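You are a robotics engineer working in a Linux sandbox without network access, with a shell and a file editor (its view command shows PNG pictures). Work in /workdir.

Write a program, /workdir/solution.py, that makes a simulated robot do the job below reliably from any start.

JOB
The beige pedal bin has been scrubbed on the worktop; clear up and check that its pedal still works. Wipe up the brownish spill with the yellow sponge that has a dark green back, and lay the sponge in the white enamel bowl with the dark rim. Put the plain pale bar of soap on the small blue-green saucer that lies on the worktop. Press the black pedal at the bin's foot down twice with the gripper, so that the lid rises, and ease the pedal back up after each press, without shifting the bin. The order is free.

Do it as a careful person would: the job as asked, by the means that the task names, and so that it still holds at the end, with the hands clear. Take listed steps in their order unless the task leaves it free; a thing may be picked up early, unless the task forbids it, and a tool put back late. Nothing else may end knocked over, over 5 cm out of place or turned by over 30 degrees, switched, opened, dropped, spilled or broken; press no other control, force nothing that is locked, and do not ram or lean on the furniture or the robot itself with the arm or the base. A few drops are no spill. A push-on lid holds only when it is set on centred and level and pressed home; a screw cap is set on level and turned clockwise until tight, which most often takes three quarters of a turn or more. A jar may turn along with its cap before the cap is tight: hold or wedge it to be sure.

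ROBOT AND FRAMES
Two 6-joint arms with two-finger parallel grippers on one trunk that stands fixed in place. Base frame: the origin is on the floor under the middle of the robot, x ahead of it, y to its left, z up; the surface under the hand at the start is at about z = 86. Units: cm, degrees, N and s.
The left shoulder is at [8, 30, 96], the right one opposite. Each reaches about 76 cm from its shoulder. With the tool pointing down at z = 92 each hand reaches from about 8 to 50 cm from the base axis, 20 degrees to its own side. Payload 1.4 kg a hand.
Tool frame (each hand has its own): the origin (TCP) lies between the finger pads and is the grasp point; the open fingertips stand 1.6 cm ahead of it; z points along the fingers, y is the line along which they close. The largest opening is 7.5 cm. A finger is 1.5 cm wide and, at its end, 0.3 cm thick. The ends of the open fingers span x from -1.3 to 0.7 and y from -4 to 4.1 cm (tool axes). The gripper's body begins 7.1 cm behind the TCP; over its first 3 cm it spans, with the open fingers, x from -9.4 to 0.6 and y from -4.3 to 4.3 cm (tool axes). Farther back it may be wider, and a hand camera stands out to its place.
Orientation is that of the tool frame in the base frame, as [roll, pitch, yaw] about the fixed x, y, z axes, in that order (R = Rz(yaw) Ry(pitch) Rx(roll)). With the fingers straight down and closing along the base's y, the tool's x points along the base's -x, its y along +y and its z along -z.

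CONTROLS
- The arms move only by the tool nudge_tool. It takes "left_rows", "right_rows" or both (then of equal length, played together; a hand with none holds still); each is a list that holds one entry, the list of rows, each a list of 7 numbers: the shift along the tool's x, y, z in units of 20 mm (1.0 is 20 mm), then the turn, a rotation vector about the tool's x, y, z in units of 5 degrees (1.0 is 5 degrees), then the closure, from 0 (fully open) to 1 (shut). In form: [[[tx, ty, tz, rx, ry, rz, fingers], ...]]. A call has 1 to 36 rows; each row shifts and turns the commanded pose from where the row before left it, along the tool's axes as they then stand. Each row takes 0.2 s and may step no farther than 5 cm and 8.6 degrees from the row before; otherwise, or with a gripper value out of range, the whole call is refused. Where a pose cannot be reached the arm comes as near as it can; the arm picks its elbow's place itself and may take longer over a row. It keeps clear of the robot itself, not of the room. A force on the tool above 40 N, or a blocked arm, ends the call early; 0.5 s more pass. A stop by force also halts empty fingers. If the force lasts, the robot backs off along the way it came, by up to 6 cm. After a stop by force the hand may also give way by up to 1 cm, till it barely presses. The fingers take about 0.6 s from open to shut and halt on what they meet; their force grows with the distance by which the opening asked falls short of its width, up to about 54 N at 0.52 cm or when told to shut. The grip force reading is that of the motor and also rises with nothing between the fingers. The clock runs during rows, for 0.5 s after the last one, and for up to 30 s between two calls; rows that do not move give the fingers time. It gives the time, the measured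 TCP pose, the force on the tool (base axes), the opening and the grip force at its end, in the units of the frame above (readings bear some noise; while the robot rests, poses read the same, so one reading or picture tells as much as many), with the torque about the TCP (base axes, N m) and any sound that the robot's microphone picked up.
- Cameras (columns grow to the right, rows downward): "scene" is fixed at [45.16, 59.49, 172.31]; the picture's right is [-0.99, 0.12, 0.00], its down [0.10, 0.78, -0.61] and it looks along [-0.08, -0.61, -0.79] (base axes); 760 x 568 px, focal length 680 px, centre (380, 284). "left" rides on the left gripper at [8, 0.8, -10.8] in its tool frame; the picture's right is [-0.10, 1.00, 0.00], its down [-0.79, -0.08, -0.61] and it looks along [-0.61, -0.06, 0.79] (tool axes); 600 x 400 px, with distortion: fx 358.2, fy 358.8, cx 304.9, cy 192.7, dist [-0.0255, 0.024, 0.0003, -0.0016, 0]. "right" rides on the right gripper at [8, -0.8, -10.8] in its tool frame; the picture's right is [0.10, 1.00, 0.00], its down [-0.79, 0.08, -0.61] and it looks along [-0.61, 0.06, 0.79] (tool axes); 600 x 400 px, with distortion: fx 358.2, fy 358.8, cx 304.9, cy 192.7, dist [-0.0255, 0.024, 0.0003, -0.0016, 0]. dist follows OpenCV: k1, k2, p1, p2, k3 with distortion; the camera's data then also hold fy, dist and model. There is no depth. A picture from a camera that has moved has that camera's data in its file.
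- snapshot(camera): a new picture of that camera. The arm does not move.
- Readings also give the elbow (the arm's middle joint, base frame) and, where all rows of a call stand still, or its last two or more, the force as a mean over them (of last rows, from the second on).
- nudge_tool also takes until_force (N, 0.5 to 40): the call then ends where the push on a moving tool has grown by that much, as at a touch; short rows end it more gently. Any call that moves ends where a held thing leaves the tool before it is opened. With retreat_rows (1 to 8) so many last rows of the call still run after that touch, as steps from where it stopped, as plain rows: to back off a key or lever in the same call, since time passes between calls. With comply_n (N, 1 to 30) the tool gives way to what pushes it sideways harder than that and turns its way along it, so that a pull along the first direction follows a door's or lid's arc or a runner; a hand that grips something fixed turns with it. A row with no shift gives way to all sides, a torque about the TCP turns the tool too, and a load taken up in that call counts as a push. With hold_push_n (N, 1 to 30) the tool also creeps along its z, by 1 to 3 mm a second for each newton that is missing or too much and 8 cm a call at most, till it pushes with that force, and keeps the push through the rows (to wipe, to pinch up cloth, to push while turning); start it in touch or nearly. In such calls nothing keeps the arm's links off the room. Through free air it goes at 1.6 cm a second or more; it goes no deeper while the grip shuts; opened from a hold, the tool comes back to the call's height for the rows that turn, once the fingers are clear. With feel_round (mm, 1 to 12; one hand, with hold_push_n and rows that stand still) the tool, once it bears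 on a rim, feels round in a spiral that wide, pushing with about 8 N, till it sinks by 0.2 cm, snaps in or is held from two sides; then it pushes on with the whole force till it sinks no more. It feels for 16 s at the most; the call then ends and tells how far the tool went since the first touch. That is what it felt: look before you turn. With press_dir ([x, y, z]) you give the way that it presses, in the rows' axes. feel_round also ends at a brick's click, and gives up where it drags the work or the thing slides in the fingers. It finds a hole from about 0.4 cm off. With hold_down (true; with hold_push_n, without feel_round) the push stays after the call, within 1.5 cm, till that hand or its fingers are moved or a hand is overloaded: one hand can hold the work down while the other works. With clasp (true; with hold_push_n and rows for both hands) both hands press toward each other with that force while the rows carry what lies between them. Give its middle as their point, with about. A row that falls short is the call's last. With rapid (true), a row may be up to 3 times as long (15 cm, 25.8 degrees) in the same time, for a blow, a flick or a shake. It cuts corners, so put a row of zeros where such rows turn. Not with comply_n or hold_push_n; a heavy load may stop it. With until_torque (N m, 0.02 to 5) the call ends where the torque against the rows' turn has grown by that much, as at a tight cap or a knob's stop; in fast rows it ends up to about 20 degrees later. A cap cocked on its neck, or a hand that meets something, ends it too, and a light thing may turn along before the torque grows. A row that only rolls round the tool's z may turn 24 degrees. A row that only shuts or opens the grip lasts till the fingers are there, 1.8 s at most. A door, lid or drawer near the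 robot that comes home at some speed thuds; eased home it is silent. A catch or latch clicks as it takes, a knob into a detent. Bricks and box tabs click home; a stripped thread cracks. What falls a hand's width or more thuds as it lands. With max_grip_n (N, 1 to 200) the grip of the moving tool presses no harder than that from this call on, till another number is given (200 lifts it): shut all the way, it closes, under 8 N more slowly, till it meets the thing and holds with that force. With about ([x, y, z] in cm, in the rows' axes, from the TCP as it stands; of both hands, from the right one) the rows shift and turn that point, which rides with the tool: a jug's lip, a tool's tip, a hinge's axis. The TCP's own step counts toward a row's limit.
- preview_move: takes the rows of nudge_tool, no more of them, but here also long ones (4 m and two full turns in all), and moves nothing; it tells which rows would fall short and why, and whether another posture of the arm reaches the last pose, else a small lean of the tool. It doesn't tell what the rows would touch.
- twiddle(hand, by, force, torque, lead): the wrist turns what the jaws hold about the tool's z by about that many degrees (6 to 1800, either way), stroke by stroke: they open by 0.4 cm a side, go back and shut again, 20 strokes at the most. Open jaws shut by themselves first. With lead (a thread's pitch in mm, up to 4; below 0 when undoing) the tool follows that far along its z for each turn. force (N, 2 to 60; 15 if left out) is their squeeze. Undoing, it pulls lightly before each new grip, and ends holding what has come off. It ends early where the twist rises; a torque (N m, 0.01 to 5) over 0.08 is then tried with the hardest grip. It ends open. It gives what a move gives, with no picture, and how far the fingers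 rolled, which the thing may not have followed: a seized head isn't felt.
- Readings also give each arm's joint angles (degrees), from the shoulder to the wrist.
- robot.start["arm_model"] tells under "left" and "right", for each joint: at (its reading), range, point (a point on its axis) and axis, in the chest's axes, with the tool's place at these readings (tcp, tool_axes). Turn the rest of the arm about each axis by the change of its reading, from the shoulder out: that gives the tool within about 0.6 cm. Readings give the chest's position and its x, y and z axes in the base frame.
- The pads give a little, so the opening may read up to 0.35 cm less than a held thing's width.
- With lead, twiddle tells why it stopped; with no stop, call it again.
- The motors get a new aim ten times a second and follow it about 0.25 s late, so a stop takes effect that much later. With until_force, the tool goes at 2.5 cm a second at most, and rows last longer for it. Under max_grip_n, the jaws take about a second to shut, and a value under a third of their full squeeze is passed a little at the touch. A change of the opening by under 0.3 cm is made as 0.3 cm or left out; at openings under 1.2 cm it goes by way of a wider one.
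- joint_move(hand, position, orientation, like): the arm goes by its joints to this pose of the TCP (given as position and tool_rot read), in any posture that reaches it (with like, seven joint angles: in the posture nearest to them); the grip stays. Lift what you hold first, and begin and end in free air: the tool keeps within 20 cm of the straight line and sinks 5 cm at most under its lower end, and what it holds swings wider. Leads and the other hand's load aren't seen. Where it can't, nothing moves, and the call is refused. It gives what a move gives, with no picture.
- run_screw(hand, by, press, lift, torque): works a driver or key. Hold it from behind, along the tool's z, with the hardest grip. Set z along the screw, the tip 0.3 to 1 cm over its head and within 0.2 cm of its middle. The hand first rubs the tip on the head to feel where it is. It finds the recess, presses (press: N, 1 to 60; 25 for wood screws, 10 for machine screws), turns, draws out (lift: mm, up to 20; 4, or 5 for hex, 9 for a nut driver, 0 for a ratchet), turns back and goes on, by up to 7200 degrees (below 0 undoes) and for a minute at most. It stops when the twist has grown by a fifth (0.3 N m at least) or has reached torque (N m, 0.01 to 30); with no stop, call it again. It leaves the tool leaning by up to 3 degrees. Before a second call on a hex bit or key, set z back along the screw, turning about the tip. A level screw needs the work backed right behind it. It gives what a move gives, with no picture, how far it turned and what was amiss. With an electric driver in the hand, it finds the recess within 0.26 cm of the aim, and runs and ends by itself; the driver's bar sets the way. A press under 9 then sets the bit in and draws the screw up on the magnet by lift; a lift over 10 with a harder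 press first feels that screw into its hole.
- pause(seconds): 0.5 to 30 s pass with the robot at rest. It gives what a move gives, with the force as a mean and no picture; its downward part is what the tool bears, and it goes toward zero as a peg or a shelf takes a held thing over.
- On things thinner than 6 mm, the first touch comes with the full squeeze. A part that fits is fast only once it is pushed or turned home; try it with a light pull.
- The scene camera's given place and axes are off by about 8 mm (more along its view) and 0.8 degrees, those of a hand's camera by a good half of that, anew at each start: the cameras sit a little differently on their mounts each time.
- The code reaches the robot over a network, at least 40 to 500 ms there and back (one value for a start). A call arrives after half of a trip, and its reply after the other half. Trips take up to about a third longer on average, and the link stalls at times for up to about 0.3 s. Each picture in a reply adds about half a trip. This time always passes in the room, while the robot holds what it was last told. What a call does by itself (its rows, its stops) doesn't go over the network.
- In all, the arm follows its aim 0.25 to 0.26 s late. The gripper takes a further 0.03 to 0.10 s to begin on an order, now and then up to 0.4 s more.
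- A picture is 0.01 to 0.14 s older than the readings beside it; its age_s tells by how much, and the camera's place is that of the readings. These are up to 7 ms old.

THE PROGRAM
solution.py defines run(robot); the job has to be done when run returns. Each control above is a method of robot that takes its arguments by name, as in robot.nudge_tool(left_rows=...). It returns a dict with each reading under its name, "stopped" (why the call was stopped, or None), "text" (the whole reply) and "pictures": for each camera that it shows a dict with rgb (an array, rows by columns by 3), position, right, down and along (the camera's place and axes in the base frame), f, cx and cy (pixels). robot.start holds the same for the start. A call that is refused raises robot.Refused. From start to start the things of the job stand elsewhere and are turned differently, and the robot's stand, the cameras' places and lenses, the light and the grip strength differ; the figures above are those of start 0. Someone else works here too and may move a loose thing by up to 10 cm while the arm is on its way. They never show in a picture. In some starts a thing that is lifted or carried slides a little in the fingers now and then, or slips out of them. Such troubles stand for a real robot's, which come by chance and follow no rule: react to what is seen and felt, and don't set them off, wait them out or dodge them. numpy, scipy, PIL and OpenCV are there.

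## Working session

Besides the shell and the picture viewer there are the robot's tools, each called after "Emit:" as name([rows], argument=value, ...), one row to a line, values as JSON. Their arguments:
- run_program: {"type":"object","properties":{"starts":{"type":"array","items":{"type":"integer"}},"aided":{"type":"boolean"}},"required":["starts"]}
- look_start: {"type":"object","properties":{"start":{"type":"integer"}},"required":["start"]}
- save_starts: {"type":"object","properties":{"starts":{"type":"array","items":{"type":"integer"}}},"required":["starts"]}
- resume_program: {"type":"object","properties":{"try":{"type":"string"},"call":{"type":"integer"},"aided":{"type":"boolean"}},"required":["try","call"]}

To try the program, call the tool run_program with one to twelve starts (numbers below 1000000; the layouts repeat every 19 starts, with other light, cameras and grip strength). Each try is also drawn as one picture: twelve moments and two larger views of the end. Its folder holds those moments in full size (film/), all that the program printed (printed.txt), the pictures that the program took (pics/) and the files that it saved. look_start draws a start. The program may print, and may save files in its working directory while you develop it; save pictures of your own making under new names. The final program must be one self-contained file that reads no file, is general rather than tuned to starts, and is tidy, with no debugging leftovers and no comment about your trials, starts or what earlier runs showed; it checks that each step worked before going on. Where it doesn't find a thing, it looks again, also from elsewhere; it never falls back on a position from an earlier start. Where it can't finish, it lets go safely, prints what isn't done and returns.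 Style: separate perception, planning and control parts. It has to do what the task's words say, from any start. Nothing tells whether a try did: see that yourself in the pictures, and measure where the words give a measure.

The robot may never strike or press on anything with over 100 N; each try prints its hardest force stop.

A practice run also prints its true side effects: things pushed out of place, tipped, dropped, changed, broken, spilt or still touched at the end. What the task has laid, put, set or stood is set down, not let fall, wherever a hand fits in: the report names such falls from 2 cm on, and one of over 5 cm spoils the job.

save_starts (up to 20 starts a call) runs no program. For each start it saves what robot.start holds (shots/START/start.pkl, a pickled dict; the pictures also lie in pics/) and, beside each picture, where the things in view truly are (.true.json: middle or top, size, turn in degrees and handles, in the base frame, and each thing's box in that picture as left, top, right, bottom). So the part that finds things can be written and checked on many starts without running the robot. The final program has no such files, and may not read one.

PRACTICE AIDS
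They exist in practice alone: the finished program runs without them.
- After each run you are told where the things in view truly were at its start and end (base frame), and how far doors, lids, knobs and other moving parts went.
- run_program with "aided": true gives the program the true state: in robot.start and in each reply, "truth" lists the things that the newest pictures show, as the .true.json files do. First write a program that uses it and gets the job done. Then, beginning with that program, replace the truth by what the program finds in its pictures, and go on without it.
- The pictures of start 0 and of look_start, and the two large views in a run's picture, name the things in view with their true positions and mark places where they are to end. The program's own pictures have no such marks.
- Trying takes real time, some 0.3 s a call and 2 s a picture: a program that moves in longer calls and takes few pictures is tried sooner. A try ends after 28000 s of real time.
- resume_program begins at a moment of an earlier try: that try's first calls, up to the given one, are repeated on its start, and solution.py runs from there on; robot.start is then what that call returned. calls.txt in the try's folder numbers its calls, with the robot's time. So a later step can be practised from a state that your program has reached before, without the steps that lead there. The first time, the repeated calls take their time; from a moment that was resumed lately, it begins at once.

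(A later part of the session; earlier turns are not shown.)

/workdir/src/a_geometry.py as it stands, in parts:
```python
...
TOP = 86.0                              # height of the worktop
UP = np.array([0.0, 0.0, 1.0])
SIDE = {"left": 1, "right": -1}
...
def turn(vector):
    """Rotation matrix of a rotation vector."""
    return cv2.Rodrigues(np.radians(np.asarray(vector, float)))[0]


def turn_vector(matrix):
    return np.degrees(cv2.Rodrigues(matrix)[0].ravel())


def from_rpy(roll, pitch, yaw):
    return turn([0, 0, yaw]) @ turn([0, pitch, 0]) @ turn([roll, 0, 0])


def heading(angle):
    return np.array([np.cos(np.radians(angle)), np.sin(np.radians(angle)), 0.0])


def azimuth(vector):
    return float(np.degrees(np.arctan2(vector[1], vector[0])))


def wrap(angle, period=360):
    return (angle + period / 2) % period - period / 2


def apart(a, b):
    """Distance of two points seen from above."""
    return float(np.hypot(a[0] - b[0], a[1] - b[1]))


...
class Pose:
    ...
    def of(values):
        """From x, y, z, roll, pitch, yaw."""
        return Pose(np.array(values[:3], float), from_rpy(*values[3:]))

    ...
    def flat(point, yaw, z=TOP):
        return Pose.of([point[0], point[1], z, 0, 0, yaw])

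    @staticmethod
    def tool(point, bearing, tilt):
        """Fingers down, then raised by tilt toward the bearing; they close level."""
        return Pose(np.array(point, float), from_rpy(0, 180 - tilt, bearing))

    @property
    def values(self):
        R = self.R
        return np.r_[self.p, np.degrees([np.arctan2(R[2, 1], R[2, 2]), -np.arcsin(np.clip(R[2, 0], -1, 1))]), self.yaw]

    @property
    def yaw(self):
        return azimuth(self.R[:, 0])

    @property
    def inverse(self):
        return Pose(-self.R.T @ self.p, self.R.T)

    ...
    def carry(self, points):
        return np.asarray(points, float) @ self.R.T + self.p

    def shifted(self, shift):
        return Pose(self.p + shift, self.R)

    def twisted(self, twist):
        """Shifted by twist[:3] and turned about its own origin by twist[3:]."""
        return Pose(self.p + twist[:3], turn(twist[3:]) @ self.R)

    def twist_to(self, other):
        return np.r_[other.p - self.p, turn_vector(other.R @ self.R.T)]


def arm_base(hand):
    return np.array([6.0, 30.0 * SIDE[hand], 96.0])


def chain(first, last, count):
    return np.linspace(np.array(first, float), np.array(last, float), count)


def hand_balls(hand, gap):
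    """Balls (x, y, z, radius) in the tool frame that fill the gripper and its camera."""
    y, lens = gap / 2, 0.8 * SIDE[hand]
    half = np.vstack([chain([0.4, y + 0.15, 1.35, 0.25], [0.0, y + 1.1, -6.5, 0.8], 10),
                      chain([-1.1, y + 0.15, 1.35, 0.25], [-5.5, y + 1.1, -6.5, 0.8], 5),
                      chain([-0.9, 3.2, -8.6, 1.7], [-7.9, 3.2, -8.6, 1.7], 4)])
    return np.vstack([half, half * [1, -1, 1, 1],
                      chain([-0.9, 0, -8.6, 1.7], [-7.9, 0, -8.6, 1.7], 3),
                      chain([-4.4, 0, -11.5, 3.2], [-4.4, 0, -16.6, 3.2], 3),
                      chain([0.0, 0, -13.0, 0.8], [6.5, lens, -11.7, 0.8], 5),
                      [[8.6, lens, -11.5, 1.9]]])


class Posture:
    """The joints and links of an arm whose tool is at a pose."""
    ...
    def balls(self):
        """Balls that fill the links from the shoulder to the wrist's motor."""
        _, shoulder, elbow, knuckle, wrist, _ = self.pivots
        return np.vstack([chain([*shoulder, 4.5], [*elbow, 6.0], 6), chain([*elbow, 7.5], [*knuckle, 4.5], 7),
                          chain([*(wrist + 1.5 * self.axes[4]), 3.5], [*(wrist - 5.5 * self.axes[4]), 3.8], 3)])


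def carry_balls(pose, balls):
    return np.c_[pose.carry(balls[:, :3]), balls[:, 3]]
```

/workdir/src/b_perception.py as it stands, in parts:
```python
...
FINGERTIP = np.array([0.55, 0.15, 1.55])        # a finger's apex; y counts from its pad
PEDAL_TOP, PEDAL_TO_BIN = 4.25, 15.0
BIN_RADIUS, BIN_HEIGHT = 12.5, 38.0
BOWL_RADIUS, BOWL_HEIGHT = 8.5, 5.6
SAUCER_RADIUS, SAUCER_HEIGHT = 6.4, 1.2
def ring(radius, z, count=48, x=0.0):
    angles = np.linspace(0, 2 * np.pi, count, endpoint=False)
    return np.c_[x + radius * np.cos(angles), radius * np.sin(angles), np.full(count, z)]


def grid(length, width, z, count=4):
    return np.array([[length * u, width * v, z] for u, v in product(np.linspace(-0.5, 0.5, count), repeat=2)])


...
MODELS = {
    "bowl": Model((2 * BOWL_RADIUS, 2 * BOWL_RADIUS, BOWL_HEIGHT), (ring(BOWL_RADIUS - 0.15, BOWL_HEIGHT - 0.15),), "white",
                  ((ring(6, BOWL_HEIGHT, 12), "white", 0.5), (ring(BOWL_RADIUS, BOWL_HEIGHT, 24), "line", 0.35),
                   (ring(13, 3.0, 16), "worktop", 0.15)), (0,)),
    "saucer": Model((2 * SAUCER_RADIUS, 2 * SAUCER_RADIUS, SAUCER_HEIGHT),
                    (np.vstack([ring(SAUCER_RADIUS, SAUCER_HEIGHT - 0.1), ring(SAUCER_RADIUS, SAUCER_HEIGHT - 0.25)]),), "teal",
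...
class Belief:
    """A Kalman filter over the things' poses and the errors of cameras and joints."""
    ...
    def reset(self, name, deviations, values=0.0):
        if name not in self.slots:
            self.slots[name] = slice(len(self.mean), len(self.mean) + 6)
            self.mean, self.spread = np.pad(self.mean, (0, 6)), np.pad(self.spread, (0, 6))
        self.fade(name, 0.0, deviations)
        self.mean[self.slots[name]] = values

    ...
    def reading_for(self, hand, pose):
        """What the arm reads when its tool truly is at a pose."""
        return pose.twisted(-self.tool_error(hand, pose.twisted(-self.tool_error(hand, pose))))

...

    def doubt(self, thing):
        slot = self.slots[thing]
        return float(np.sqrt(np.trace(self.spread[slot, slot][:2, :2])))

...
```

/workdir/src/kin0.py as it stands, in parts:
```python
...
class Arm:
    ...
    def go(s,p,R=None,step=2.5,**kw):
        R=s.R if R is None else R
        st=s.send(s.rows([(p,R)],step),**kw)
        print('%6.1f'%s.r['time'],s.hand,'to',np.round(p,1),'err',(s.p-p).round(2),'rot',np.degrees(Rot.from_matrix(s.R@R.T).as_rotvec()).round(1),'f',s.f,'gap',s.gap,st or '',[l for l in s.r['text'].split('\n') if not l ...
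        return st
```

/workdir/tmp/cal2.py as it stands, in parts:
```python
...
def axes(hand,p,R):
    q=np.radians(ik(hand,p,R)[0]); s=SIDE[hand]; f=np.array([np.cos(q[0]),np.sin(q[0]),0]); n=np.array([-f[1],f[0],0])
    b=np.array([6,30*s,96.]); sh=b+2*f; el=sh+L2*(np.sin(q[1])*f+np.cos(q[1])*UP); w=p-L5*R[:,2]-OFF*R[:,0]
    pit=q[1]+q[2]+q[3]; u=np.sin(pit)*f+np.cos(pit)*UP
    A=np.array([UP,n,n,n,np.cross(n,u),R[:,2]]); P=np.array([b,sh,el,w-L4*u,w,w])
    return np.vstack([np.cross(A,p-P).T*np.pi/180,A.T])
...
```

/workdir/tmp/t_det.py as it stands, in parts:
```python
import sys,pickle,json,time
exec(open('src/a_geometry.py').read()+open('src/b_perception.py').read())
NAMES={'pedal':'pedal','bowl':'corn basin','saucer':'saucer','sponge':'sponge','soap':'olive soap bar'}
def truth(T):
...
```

View /workdir/tmp/v.png

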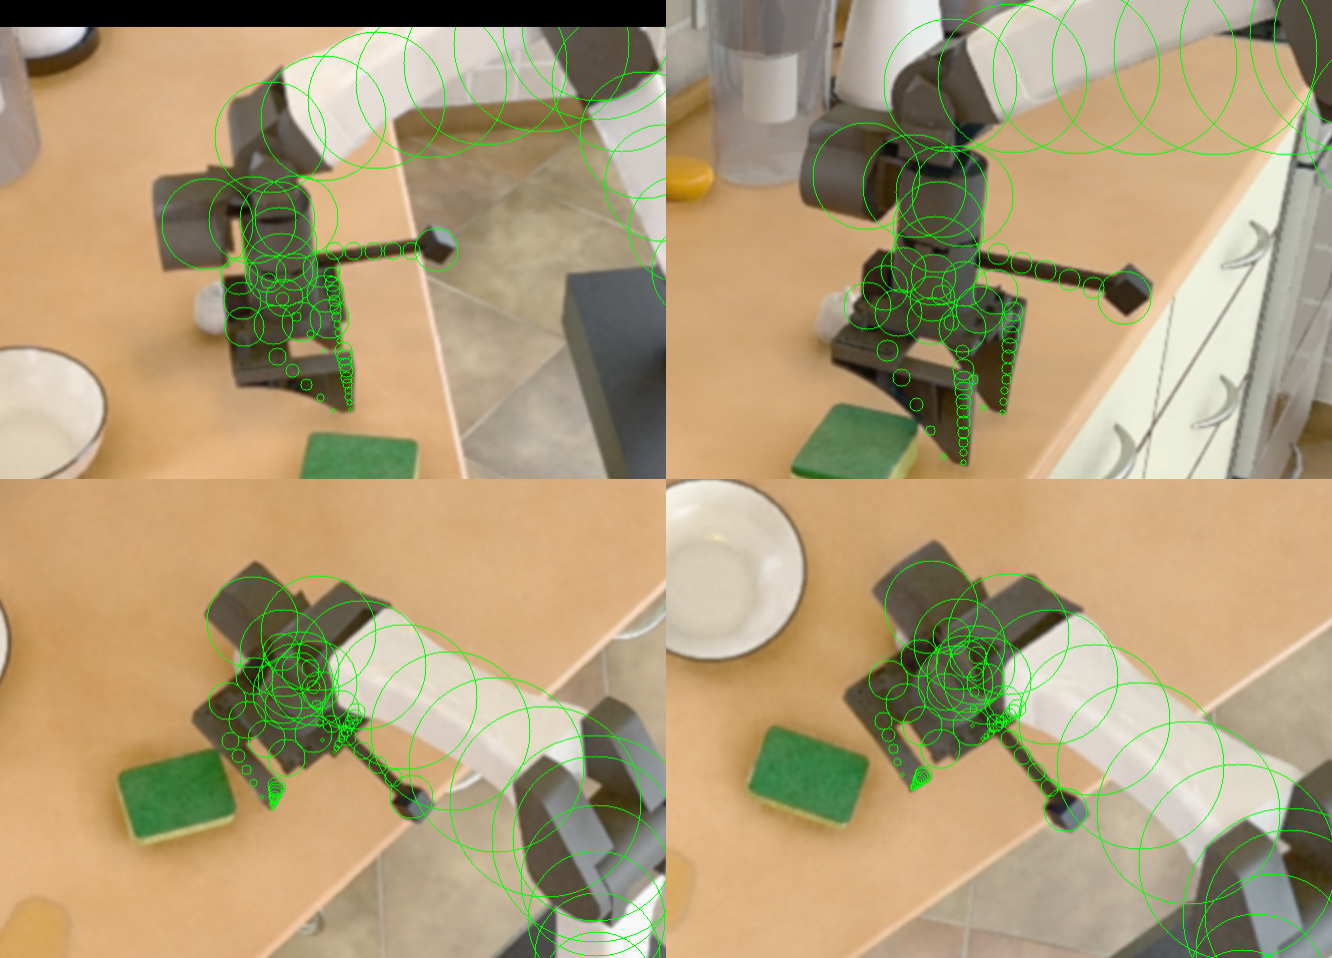

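```bash
cd /workdir && python3 - <<'E'
s=open('src/a_geometry.py').read()
s=s.replace('''chain([-1.1, y + 0.15, 1.35, 0.25], [-5.5, y + 1.1, -6.5, 0.8], 5),
''','''chain([-1.1, y + 0.15, 1.35, 0.25], [-4.5, y + 1.0, -4.5, 0.8], 4),
                      chain([-2.0, y + 1.0, -6.4, 1.0], [-8.6, y + 1.0, -6.4, 1.0], 4),
''').replace('[[8.6, lens, -11.5, 1.9]]','[[8.7, lens, -11.7, 1.7]]').replace('5.5 * self.axes[4]), 3.8','6.0 * self.axes[4]), 4.0')
open('src/a_geometry.py','w').write(s)
E
cat > src/c_planning.py <<'E'
# =============================================================================
# Planning
# =============================================================================

JOINT_LOW = np.array([-140, -80, 22, -86, -86, -115])
JOINT_HIGH = np.array([165, 112, 170, 86, 86, 115])
NEUTRAL = from_rpy(0, 160, 0)           # the tool's turn, relative to the arm's swing, that routes are reckoned from
BOWL_WALL = np.vstack([chain([0, 0.6], [4.3, 0.7], 9), chain([4.3, 0.7], [6.3, 1.8], 7),
                       chain([6.3, 1.8], [7.5, 3.4], 7), chain([7.5, 3.4], [8.3, 5.4], 8)])    # radius, height
CLUTTER_HEIGHT = 6.0
GRIP_HEIGHT = {"soap": 2.4, "sponge": 2.4}      # of the TCP over a thing's foot
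CARRY_RISE, LOOK_RISE, AIM_RISE = 3.0, 7.0, 3.2
WIPE_RUN_OUT = 3.5


def joint_slack(posture):
    """Degrees by which the joint nearest to its limit stays inside."""
    return float(np.minimum(posture.joints - JOINT_LOW, JOINT_HIGH - posture.joints).min())


def box_distance(points, pose, size):
    beyond = np.abs(pose.inverse.carry(points) - [0, 0, size[2] / 2]) - np.array(size) / 2
    return np.linalg.norm(np.maximum(beyond, 0), axis=1) + np.minimum(beyond.max(axis=1), 0)


def drum_distance(points, centre, radius, height):
    beyond = np.c_[np.hypot(*(points - centre)[:, :2].T) - radius, points[:, 2] - TOP - height]
    return np.linalg.norm(np.maximum(beyond, 0), axis=1) + np.minimum(beyond.max(axis=1), 0)


def distance_to(thing, pose, points):
    if thing == "bowl":
        section = np.c_[np.hypot(*(points - pose.p)[:, :2].T), points[:, 2] - TOP]
        return np.linalg.norm(section[:, None] - BOWL_WALL, axis=2).min(axis=1) - 0.15
    if thing == "saucer":
        return drum_distance(points, pose.p, SAUCER_RADIUS, SAUCER_HEIGHT)
    if thing == "bin":
        lid_tab = box_distance(points, pose @ Pose.flat([2, 0], 0, BIN_HEIGHT - 7), (6, 11, 10))
        return np.minimum(lid_tab, drum_distance(points, pose.carry([PEDAL_TO_BIN, 0, 0]), BIN_RADIUS + 0.3, BIN_HEIGHT + 25))
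    return box_distance(points, pose, MODELS[thing].size)


def load_balls(thing, in_tool):
    """Balls along the lower edges of a held thing, in the tool frame."""
    length, width, _ = MODELS[thing].size
    points = grid(length - 1, width - 1, 0.5, 6)
    return carry_balls(in_tool, np.c_[points, np.full(len(points), 0.5)])


def backed(pose, rise):
    """A tool pose raised, and drawn back the more the fingers are tilted."""
    return pose.shifted(rise * (UP - 0.7 * pose.R[:, 2] * [1, 1, 0]))


class Space:
    """Where one hand, with what it holds, may go."""

    def __init__(self, belief, clutter, hand, gap=7.5, load=None, ignored=()):
        self.belief, self.clutter, self.hand = belief, clutter, hand
        self.balls = np.vstack([hand_balls(hand, gap)] + ([] if load is None else [load]))
        self.own = len(hand_balls(hand, gap))
        things = {**belief.things, "bin": belief.pose("pedal")}
        self.things = {thing: pose for thing, pose in things.items() if pose and thing not in ignored}

    def slack(self, pose):
        return joint_slack(Posture(self.hand, self.belief.reading_for(self.hand, pose)))

    def clearance(self, pose, grounded=False):
        """The least distance to anything; a grounded load may touch the worktop."""
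        balls = np.vstack([carry_balls(pose, self.balls), Posture(self.hand, pose).balls])
        points, distances = balls[:, :3], balls[:, 2] - TOP
        if grounded:
            distances[self.own:len(self.balls)] = np.inf
        for thing, place in self.things.items():
            distances = np.minimum(distances, distance_to(thing, place, points))
        for centre, radius in self.clutter:
            distances = np.minimum(distances, drum_distance(points, centre, radius, CLUTTER_HEIGHT))
        return float((distances - balls[:, 3]).min())

    def allows(self, poses, margin=0.4, slack=5.0):
        return (all(self.slack(pose) >= slack for pose in poses)
                and all(self.clearance(pose, grounded=True) >= margin for pose in poses))

    def coordinates(self, pose):
        """Radius, swing, height and turn of a pose about the arm's own axis."""
        out = pose.p - arm_base(self.hand)
        swing = azimuth(out)
        return np.r_[np.hypot(*out[:2]), swing, pose.p[2], turn_vector(turn([0, 0, -swing]) @ pose.R @ NEUTRAL.T)]

    def pose_at(self, coordinates):
        radius, swing, height = coordinates[:3]
        point = arm_base(self.hand) * [1, 1, 0] + radius * heading(swing) + height * UP
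        return Pose(point, turn([0, 0, swing]) @ turn(coordinates[3:]) @ NEUTRAL)

    def raised(self, coordinates, rise, inward):
        """A via point above and behind a pose, drawn in till the arm reaches it."""
        via = coordinates + [0, 0, rise, 0, 0, 0]
        via[0] = max(via[0] - inward, min(via[0], 26.0))
        while self.slack(self.pose_at(via)) < 3 and via[0] > 26:
            via[0] -= 1.0
        return via

    def sweep(self, corners):
        """Poses about 2 cm apart along a line of coordinates."""
        line = [corners[0]]
        for a, b in zip(corners, corners[1:]):
            length = np.linalg.norm((b - a) * [1, np.radians(max(a[0], b[0])), 1, 0.3, 0.3, 0.3])
            line.extend(chain(a, b, int(length / 2) + 2)[1:])
        return [self.pose_at(coordinates) for coordinates in line]

    def routes(self, first, last):
        """Lines of coordinates from one pose to another, the lowest and shortest first."""
        yield [first, last]
        for rise, inward in ((0, 6), (2, 0), (4, 0), (0, 12), (3, 6), (6, 2), (4, 12), (0, 20), (9, 6), (6, 20), (12, 14)):
            height = max(first[2], last[2]) + rise
            near, far = (self.raised(end, height - end[2], inward) for end in (first, last))
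            yield from ([first, far, last], [first, near, last], [first, near, far, last])
        for radius, height in ((30, 97), (26, 103)):
            yield [first, *(np.r_[radius, end[1], height, 0, 0, 0] for end in (first, last)), last]

    def route(self, start, goal, margin=2.0):
        """Poses that lead from start to goal clear of everything, or None."""
        ends = [(pose.p, self.clearance(pose) - 0.2) for pose in (start, goal)]
        least_slack = min(0.0, self.slack(start) - 1, self.slack(goal) - 1)

        def safe(pose, wanted):
            needed = min(wanted, *(room + 0.1 * np.linalg.norm(pose.p - point) for point, room in ends))
            return self.clearance(pose) >= needed and self.slack(pose) >= least_slack

        for wanted in (margin, margin / 2):
            for corners in self.routes(self.coordinates(start), self.coordinates(goal)):
                poses = self.sweep(corners)
                if all(safe(pose, wanted) for pose in poses[2::3] + poses[1::3] + poses[::3]):
                    return poses
        return None


@dataclass(frozen=True)
class Hold:
    """A way to hold a block across its width."""
    thing: str
    hand: str
    tilt: float
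    offset: float       # from the middle toward the near end

    @property
    def in_thing(self):
        return Pose.tool([-self.offset, 0, GRIP_HEIGHT[self.thing]], 0, self.tilt)

    @property
    def cost(self):
        return 0.02 * self.tilt + 0.3 * max(self.tilt - 48, 0) + 0.3 * self.offset ** 2

    def tool_at(self, pose, bearing):
        """The tool's pose on a lying thing, from the end that is nearer to a bearing."""
        return Pose.flat(pose.p, bearing + wrap(pose.yaw - bearing, 180), pose.p[2]) @ self.in_thing


def rest_in_bowl(short):
    """How high the foot of a level sponge rests that lies short of the bowl's middle."""
    length, width, _ = MODELS["sponge"].size
    return float(np.interp(np.hypot(length / 2 + short, width / 2) - 0.3, *BOWL_WALL.T)) + 0.2


class Planner:
    """Chooses holds, places and strokes that the arms can reach without touching anything."""

    def __init__(self, belief, clutter):
        self.belief, self.clutter = belief, clutter

    def space(self, hand, **options):
        return Space(self.belief, self.clutter, hand, **options)

    def holds(self, thing, offsets):
        holds = [Hold(thing, hand, tilt, offset) for hand, tilt, offset in product(SIDE, (10, 20, 28, 35, 40, 45, 49, 52), offsets)]
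        return sorted(holds, key=lambda hold: hold.cost)

    def grasp(self, hold, pose, bearings=None):
        """The tool pose that takes a thing lying at a pose, or None."""
        space = self.space(hold.hand, ignored=[hold.thing])
        for bearing in bearings or (pose.yaw, pose.yaw + 180):
            tool = hold.tool_at(pose, bearing)
            if space.allows([tool, backed(tool, AIM_RISE), backed(tool, LOOK_RISE)]):
                return tool
        return None

    def placing(self, hold, target, in_tool=None):
        """(cost, tool pose) for laying a held thing on the saucer or in the bowl, or None."""
        in_tool = in_tool or hold.in_thing.inverse
        centre = self.belief.pose(target).p
        straight = azimuth(centre - arm_base(hold.hand))
        bare = self.space(hold.hand, gap=MODELS[hold.thing].size[1] + 0.8, ignored=[hold.thing])
        laden = self.space(hold.hand, load=load_balls(hold.thing, in_tool), ignored=[hold.thing, target])
        options = sorted((0.7 * short ** 2 + 0.02 * nose_up ** 2 + 0.01 * abs(aside), short, nose_up, aside)
                         for short, nose_up, aside in product((0, 0.7, 1.4, 2.0), (-6, 0, 4, 8), (0, -15, 15, -30, 30)))
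        for cost, short, nose_up, aside in options:
            rest = rest_in_bowl(short) if target == "bowl" else 0.7
            rest += MODELS[hold.thing].size[0] / 2 * abs(np.radians(nose_up))
            middle = centre - short * heading(straight + aside)
            tool = Pose.of([*middle[:2], TOP + rest, 0, -nose_up, straight + aside]) @ in_tool.inverse
            above = above_target(tool, in_tool, target)
            if (joint_slack(Posture(hold.hand, tool)) > -1 and bare.allows([tool], margin=0.3) and bare.allows([above], 1.0, 1.0)
                    and laden.clearance(above) > 1.0):
                return cost, tool
        return None

    def strokes(self, hold, spill, in_tool=None):
        """(cost, tool poses) that draw the sponge's face over all of a spill and back, or None."""
        in_tool = in_tool or hold.in_thing.inverse
        space = self.space(hold.hand, gap=6.0, load=load_balls("sponge", in_tool), ignored=["sponge"])
        straight = azimuth(spill.mean(axis=0) - arm_base(hold.hand))
        for run_out, aside in product((WIPE_RUN_OUT, WIPE_RUN_OUT - 1.5), (0, -15, 15, -30, 30, -50, 50)):
            frame = Pose.flat(spill.mean(axis=0), straight + aside)
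            local = frame.inverse.carry(spill)
            low, high = local.min(axis=0), local.max(axis=0)
            spread = max((high[0] - low[0]) / 2 - 3.0, 0.7)
            near, far = (low[0] + high[0]) / 2 - spread, (low[0] + high[0]) / 2 + spread
            right, left = low[1] - run_out, high[1] + run_out
            corners = ((near, right), (near, left), (far, left), (far, right))
            poses = [frame @ Pose.flat(corner, 0, 0) @ in_tool.inverse for corner in corners]
            between = [a.twisted(a.twist_to(b) / 2) for a, b in zip(poses, poses[1:] + poses[:1])]
            if space.allows(poses + between + [backed(poses[0], CARRY_RISE)], margin=0.6, slack=8.0):
                return 0.01 * abs(aside) + WIPE_RUN_OUT - run_out, poses
        return None

    def transfer(self, thing, use, offsets, spots):
        """The next pick: (hold, its tool pose, None) if it serves the use, else with a spot to regrip at."""
        useful = sorted(((hold.cost + plan[0], hold) for hold in self.holds(thing, offsets) for plan in [use(hold)] if plan),
                        key=lambda pair: pair[0])
        if not useful:
            return None
        pose = self.belief.pose(thing)
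        direct = next(((cost, hold, tool) for cost, hold in useful for tool in [self.grasp(hold, pose)] if tool), None)
        if direct and direct[0] < useful[0][0] + 2.0:
            return direct[1], direct[2], None
        return self.regrip(pose, [hold for _, hold in useful[:4]], spots) or (direct and (direct[1], direct[2], None))

    def regrip(self, pose, wanted, spots):
        """A hold that moves a thing to a free spot at which one of the wanted holds can take it."""
        thing = wanted[0].thing
        first = [(hold, tool) for hold in self.holds(thing, (0, 1.5, 2.5)) for tool in [self.grasp(hold, pose)] if tool]
        for second, spot in product(wanted, sorted(spots, key=lambda spot: apart(spot, pose.p))[:40]):
            for aside in (0, -25, 25):
                lying = Pose.flat(spot, azimuth(spot - arm_base(second.hand)) + aside)
                if not self.grasp(second, lying):
                    continue
                for hold, tool in first[:12]:
                    down = self.grasp(hold, lying)
                    if down:
                        return hold, tool, down
        return None

    def pedal_press(self):
        """(hand, tool pose) with the shut fingertips on the middle of the pedal, or None."""
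        pedal = self.belief.pose("pedal")
        options = []
        for hand, tilt, aside in product(SIDE, (30, 36, 42, 48), (0, -15, 15, -30, 30, -45, 45)):
            tool = Pose.tool([0, 0, 0], pedal.yaw + aside, tilt)
            tool = tool.shifted(pedal.carry([-0.2, 0, PEDAL_TOP]) - tool.carry(FINGERTIP * [1, 0, 1]))
            space = self.space(hand, gap=0.0, ignored=["pedal"])
            if space.allows([tool.shifted(-2.8 * UP), backed(tool, 2.0), backed(tool, LOOK_RISE)], margin=0.6, slack=8.0):
                room = self.space(hand, gap=0.0, ignored=[name for name in MODELS]).clearance(tool.shifted(2.0 * UP))
                options.append((0.03 * tilt + 0.02 * abs(wrap(pedal.yaw + aside - azimuth(pedal.p - arm_base(hand))))
                                + 0.01 * apart(pedal.p, arm_base(hand)) + 0.01 * abs(aside) - min(room, 3.5), hand, tool))
        return min(options, key=lambda option: option[0])[1:] if options else None


def above_target(tool, in_tool, target):
    """The pose from which a held thing is lowered to a placing pose."""
    if target == "bowl":
        lowest = carry_balls(tool, load_balls("sponge", in_tool))[:, 2].min() - 0.5
        return backed(tool, max(TOP + BOWL_HEIGHT + 1.2 - lowest, 2.0))
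    return backed(tool, CARRY_RISE)


def park_pose(hand):
    """Out of the way, beside the robot."""
    swing = 70 * SIDE[hand]
    return Pose.tool(arm_base(hand) + 25 * heading(swing) + 6 * UP, swing, 25)


def survey_pose(hand, swing):
    """High and near the robot, with the camera looking out over the worktop."""
    return Pose.tool(arm_base(hand) + 27 * heading(swing) + 11 * UP, swing, 18)
E
python3 - <<'E'
s=open('/workdir/src/b_perception.py').read()
s=s.replace('''    def doubt(self, thing):''','''    @property
    def things(self):
        return {thing: self.pose(thing) for thing in MODELS if thing in self.slots}

    def doubt(self, thing):''')
open('/workdir/src/b_perception.py','w').write(s)
E
cat > tmp/t_plan.py <<'E'
import sys; exec(open('tmp/t_det.py').read().split("if __name__")[0]); exec(open('src/c_planning.py').read())
def layout(i):
    T={}
    for s in (i,i+19):
        for c in ('scene','left','right'):
            try: T.update(truth(json.load(open(f'shots/{s}/pics/000_{c}.true.json'))['things']))
            except Exception as e: pass
    T['pedal']=Pose.flat(T['pedal'].p,0)
    B=Belief()
    for n in T: B.reset(n,Belief.LYING,T[n].values)
    return T,B
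def hs(h): return f'{h.hand[0]}{h.tilt}/{h.offset}'
if __name__=='__main__':
  for i in (map(int,sys.argv[1:]) if sys.argv[1:] else range(19)):
    T,B=layout(i); c=T['pedal'].p+[-5,-37,0]; spill=ring(4.8,0)+c
    P=Planner(B,[(T['pedal'].p+[0,-70,0],3.0)]); o=f'{i:2d} '; t0=time.time()
    def spots(thing):
        S=[np.array([x,y,TOP]) for x in np.arange(T['pedal'].p[0]-13,66,3) for y in np.arange(-40,40,3)]
        return [s for s in S if all(apart(s,p.p)>MODELS[n].size[0]/2+8 for n,p in B.things.items() if n!=thing) and (thing=='sponge' or apart(s,c)>11) and apart(s,T['pedal'].p+[15,0,0])>21]
    def do(thing,use,offs):
        global o
        for k in range(3):
            r=P.transfer(thing,use,offs,spots(thing))
            if not r: o+='NONE '; return
            h,tool,down=r; o+=hs(h)
            if down is None: o+=f'(c{use(h)[0]:.1f}) '; return h,tool
            q=down@h.in_thing.inverse; o+=f'>[{q.p[0]:.0f},{q.p[1]:.0f}] '; B.reset(thing,Belief.LYING,q.values)
    o+='soap '; r=do('soap',lambda h:P.placing(h,'saucer'),(0,1.2,2.2,2.8))
    if r:
        h,tool=r; it=h.in_thing.inverse; pl=P.placing(h,'saucer')[1]
        rt=P.space(h.hand,gap=5.5,load=load_balls('soap',it),ignored=['soap']).route(backed(tool,CARRY_RISE),above_target(pl,it,'saucer'))
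        o+='rt '+(f'{len(rt)} z{max(p.p[2] for p in rt):.0f} ' if rt else 'NOROUTE ')
    B.reset('soap',Belief.LYING,T['saucer'].shifted([0,0,.7]).values)
    o+='| wipe '; r=do('sponge',lambda h:P.strokes(h,spill),(0,1.0))
    if r: B.reset('sponge',Belief.LYING,(P.strokes(r[0],spill)[1][0]@r[0].in_thing.inverse).values)
    o+='| bowl '; r=do('sponge',lambda h:P.placing(h,'bowl'),(0,1.2,2.2,3.2))
    if r:
        h,tool=r; it=h.in_thing.inverse; pl=P.placing(h,'bowl')[1]
        rt=P.space(h.hand,gap=5.5,load=load_balls('sponge',it),ignored=['sponge']).route(backed(tool,CARRY_RISE),above_target(pl,it,'bowl'))
        o+='rt '+(f'{len(rt)} z{max(p.p[2] for p in rt):.0f} ' if rt else 'NOROUTE ')
    B.reset('sponge',Belief.LYING,T['bowl'].shifted([0,0,1.4]).values)
    r=P.pedal_press(); o+='| pedal '+(f'{r[0][0]} tilt {np.degrees(np.arccos(-r[1].R[2,2])):.0f} b {azimuth(r[1].R[:,2]):.0f}' if r else 'NONE')
    print(o,'%.1fs'%(time.time()-t0),flush=True)
E
export OMP_NUM_THREADS=1; python3 tmp/t_plan.py
```

```text
 0 soap l35/0(c0.0) rt 15 z92 | wipe r10/0(c0.0) | bowl r40/0(c0.0) rt 18 z97 | pedal l tilt 48 b 0 1.7s
 1 soap l40/0(c0.0) rt 12 z92 | wipe r20/0(c0.0) | bowl r49/0(c0.3) rt 17 z97 | pedal l tilt 48 b 0 1.5s
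 2 soap r49/0(c0.3) rt 10 z92 | wipe r20/0(c0.0) | bowl r52/2.2(c2.7) rt 21 z95 | pedal l tilt 48 b 0 1.8s
 3 soap r35/0(c0.0) rt 10 z92 | wipe r10/0(c0.0) | bowl r52/2.2(c1.3) rt 22 z95 | pedal l tilt 48 b 0 1.6s
 4 soap l45/0(c0.0) rt 16 z92 | wipe r20/0(c0.1) | bowl r40/0(c0.0) rt 14 z97 | pedal l tilt 48 b 0 1.5s
 5 soap l40/0(c0.0) rt 10 z92 | wipe r10/0(c0.0) | bowl r45/0(c0.0) rt 13 z97 | pedal l tilt 48 b 0 1.4s
 6 soap l49/0(c0.3) rt 18 z92 | wipe l28/0(c0.0) | bowl r40/0(c0.0) rt 26 z97 | pedal l tilt 48 b 0 1.5s
 7 soap l45/0(c0.3) rt 16 z92 | wipe r20/0(c0.0) | bowl r49/0(c0.7) rt 16 z97 | pedal l tilt 48 b 0 1.6s
 8 soap r45/0(c0.3) rt 12 z92 | wipe r10/0(c0.0) | bowl r45/0(c0.3) rt 18 z97 | pedal l tilt 48 b 0 1.5s
 9 soap l35/0(c0.0) rt 17 z92 | wipe r20/0(c0.0) | bowl r45/0(c0.0) rt 13 z97 | pedal l tilt 48 b 0 1.3s
10 soap l49/0(c0.7) rt 19 z92 | wipe r20/0(c0.0) | bowl r45/0(c0.0) rt 13 z97 | pedal l tilt 48 b 0 1.5s
11 soap r49/1.2(c1.6) rt 20 z93 | wipe r10/0(c0.0) | bowl r45/0(c0.7) rt 17 z97 | pedal l tilt 48 b 0 1.6s
12 soap l45/0(c0.3) rt 15 z92 | wipe r20/0(c0.0) | bowl r35/0(c0.0) rt 17 z97 | pedal l tilt 48 b 0 1.4s
13 soap l35/0(c0.0) rt 13 z92 | wipe r20/0(c0.0) | bowl r49/0(c0.3) rt 15 z97 | pedal l tilt 48 b 0 1.6s
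14 soap l49/2.2(c1.3) rt 17 z92 | wipe l20/0(c0.0) | bowl r49/0(c0.3) rt 24 z97 | pedal l tilt 48 b 0 1.7s
15 soap l49/0(c0.3) rt 19 z92 | wipe r20/0(c0.0) | bowl r40/0(c0.0) rt 17 z97 | pedal l tilt 48 b 0 1.5s
16 soap l35/0(c0.0) rt 13 z92 | wipe r20/0(c0.0) | bowl r49/0(c0.7) rt 18 z97 | pedal l tilt 48 b 0 1.7s
17 soap l45/0(c0.3) rt 11 z92 | wipe NONE | bowl NONE | pedal l tilt 48 b 0 3.5s
18 soap l40/0(c0.0) rt 17 z92 | wipe r20/0(c0.0) | bowl r45/0(c0.3) rt 16 z97 | pedal l tilt 48 b 0 1.6s
```

```bash
cd /workdir && cat > tmp/t17.py <<'E'
import sys; exec(open('tmp/t_plan.py').read().split("if __name__=='__main__':\n  for i in (map")[0])
T,B=layout(17); P=Planner(B,[(T['pedal'].p+[0,-70,0],3.0)])
for hand in SIDE:
 for tilt in (0,10,20,35,49):
  for b in (-82,98):
    h=Hold('sponge',hand,tilt,0); t=h.tool_at(T['sponge'],b); S=P.space(hand,ignored=['sponge'])
    print(hand,tilt,b,[(round(S.slack(p)),round(S.clearance(p),1)) for p in (t,backed(t,3.2),backed(t,7))],Posture(hand,t).joints.round())
E
python3 tmp/t17.py | head -20 | tail -11; python3 - <<'E'
import pickle
d=pickle.load(open('/workdir/shots/0/start.pkl','rb'))
for j in d['arm_model']['right']['joints'] if 'joints' in d['arm_model']['right'] else d['arm_model']['right'].items(): print(j)
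E
```

```text
left 49 98 [(-48, 0.1), (-48, 1.3), (-49, 4.6)] [ -56.   82.   14.  130.   19. -163.]
right 0 -82 [(17, 0.8), (10, 4.0), (1, 5.5)] [-4. 42. 69. 69. -0. 78.]
right 0 98 [(19, 0.8), (12, 4.0), (3, 5.5)] [  8.  39.  73.  67.   0. -91.]
right 10 -82 [(19, 0.8), (12, 4.0), (3, 5.5)] [  0.  40.  71.  67. -10.  82.]
right 10 98 [(17, 0.8), (10, 4.0), (0, 5.5)] [  4.  40.  72.  69.  10. -95.]
right 20 -82 [(19, 0.7), (12, 3.9), (3, 5.5)] [  4.  39.  73.  67. -20.  85.]
right 20 98 [(13, 0.7), (6, 3.9), (-5, 5.5)] [ -0.  41.  69.  73.  20. -99.]
right 35 -82 [(19, 0.8), (10, 4.0), (0, 5.5)] [ 10.  40.  74.  67. -35.  92.]
right 35 98 [(6, -0.7), (-4, 2.6), (-17, 5.5)] [  -6.   46.   63.   80.   34. -107.]
right 49 -82 [(14, 1.0), (5, 4.2), (-8, 5.5)] [ 15.  43.  72.  72. -49. 100.]
right 49 98 [(-6, -1.2), (-18, 0.3), (-37, 4.1)] [ -10.   54.   54.   92.   46. -117.]
('at', [0.28, 26.64, 0.0, 93.22, 59.86, 90.42, -0.31])
('range', [[-148.0, 173.0], [-88.0, 118.0], [0.0, 0.0], [2.0, 175.0], [-88.0, 88.0], [2.0, 178.0], [-118.0, 118.0]])
('point', [[6.0, -30.0, -4.09], [8.0, -29.99, 0.0], [8.0, -29.99, 0.0], [19.84, -29.93, 23.6], [44.07, -29.81, 16.61], [48.06, -29.8, 9.23], [44.12, -29.84, 5.68]])
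('axis', [[0.0, 0.0, 1.0], [-0.0048, 1.0, 0.0], [0.0, 0.0, 0.0], [-0.0048, 1.0, 0.0], [-0.0048, 1.0, 0.0], [-1.0, -0.0048, -0.0049], [0.005, -0.0073, -1.0]])
('slides', [False, False, False, False, False, False, False])
('tcp', [39.79, -29.98, -7.44])
('tool_axes', [[-0.9999, -0.0103, -0.0049], [-0.0103, 0.9999, -0.0073], [0.005, -0.0073, -1.0]])
```

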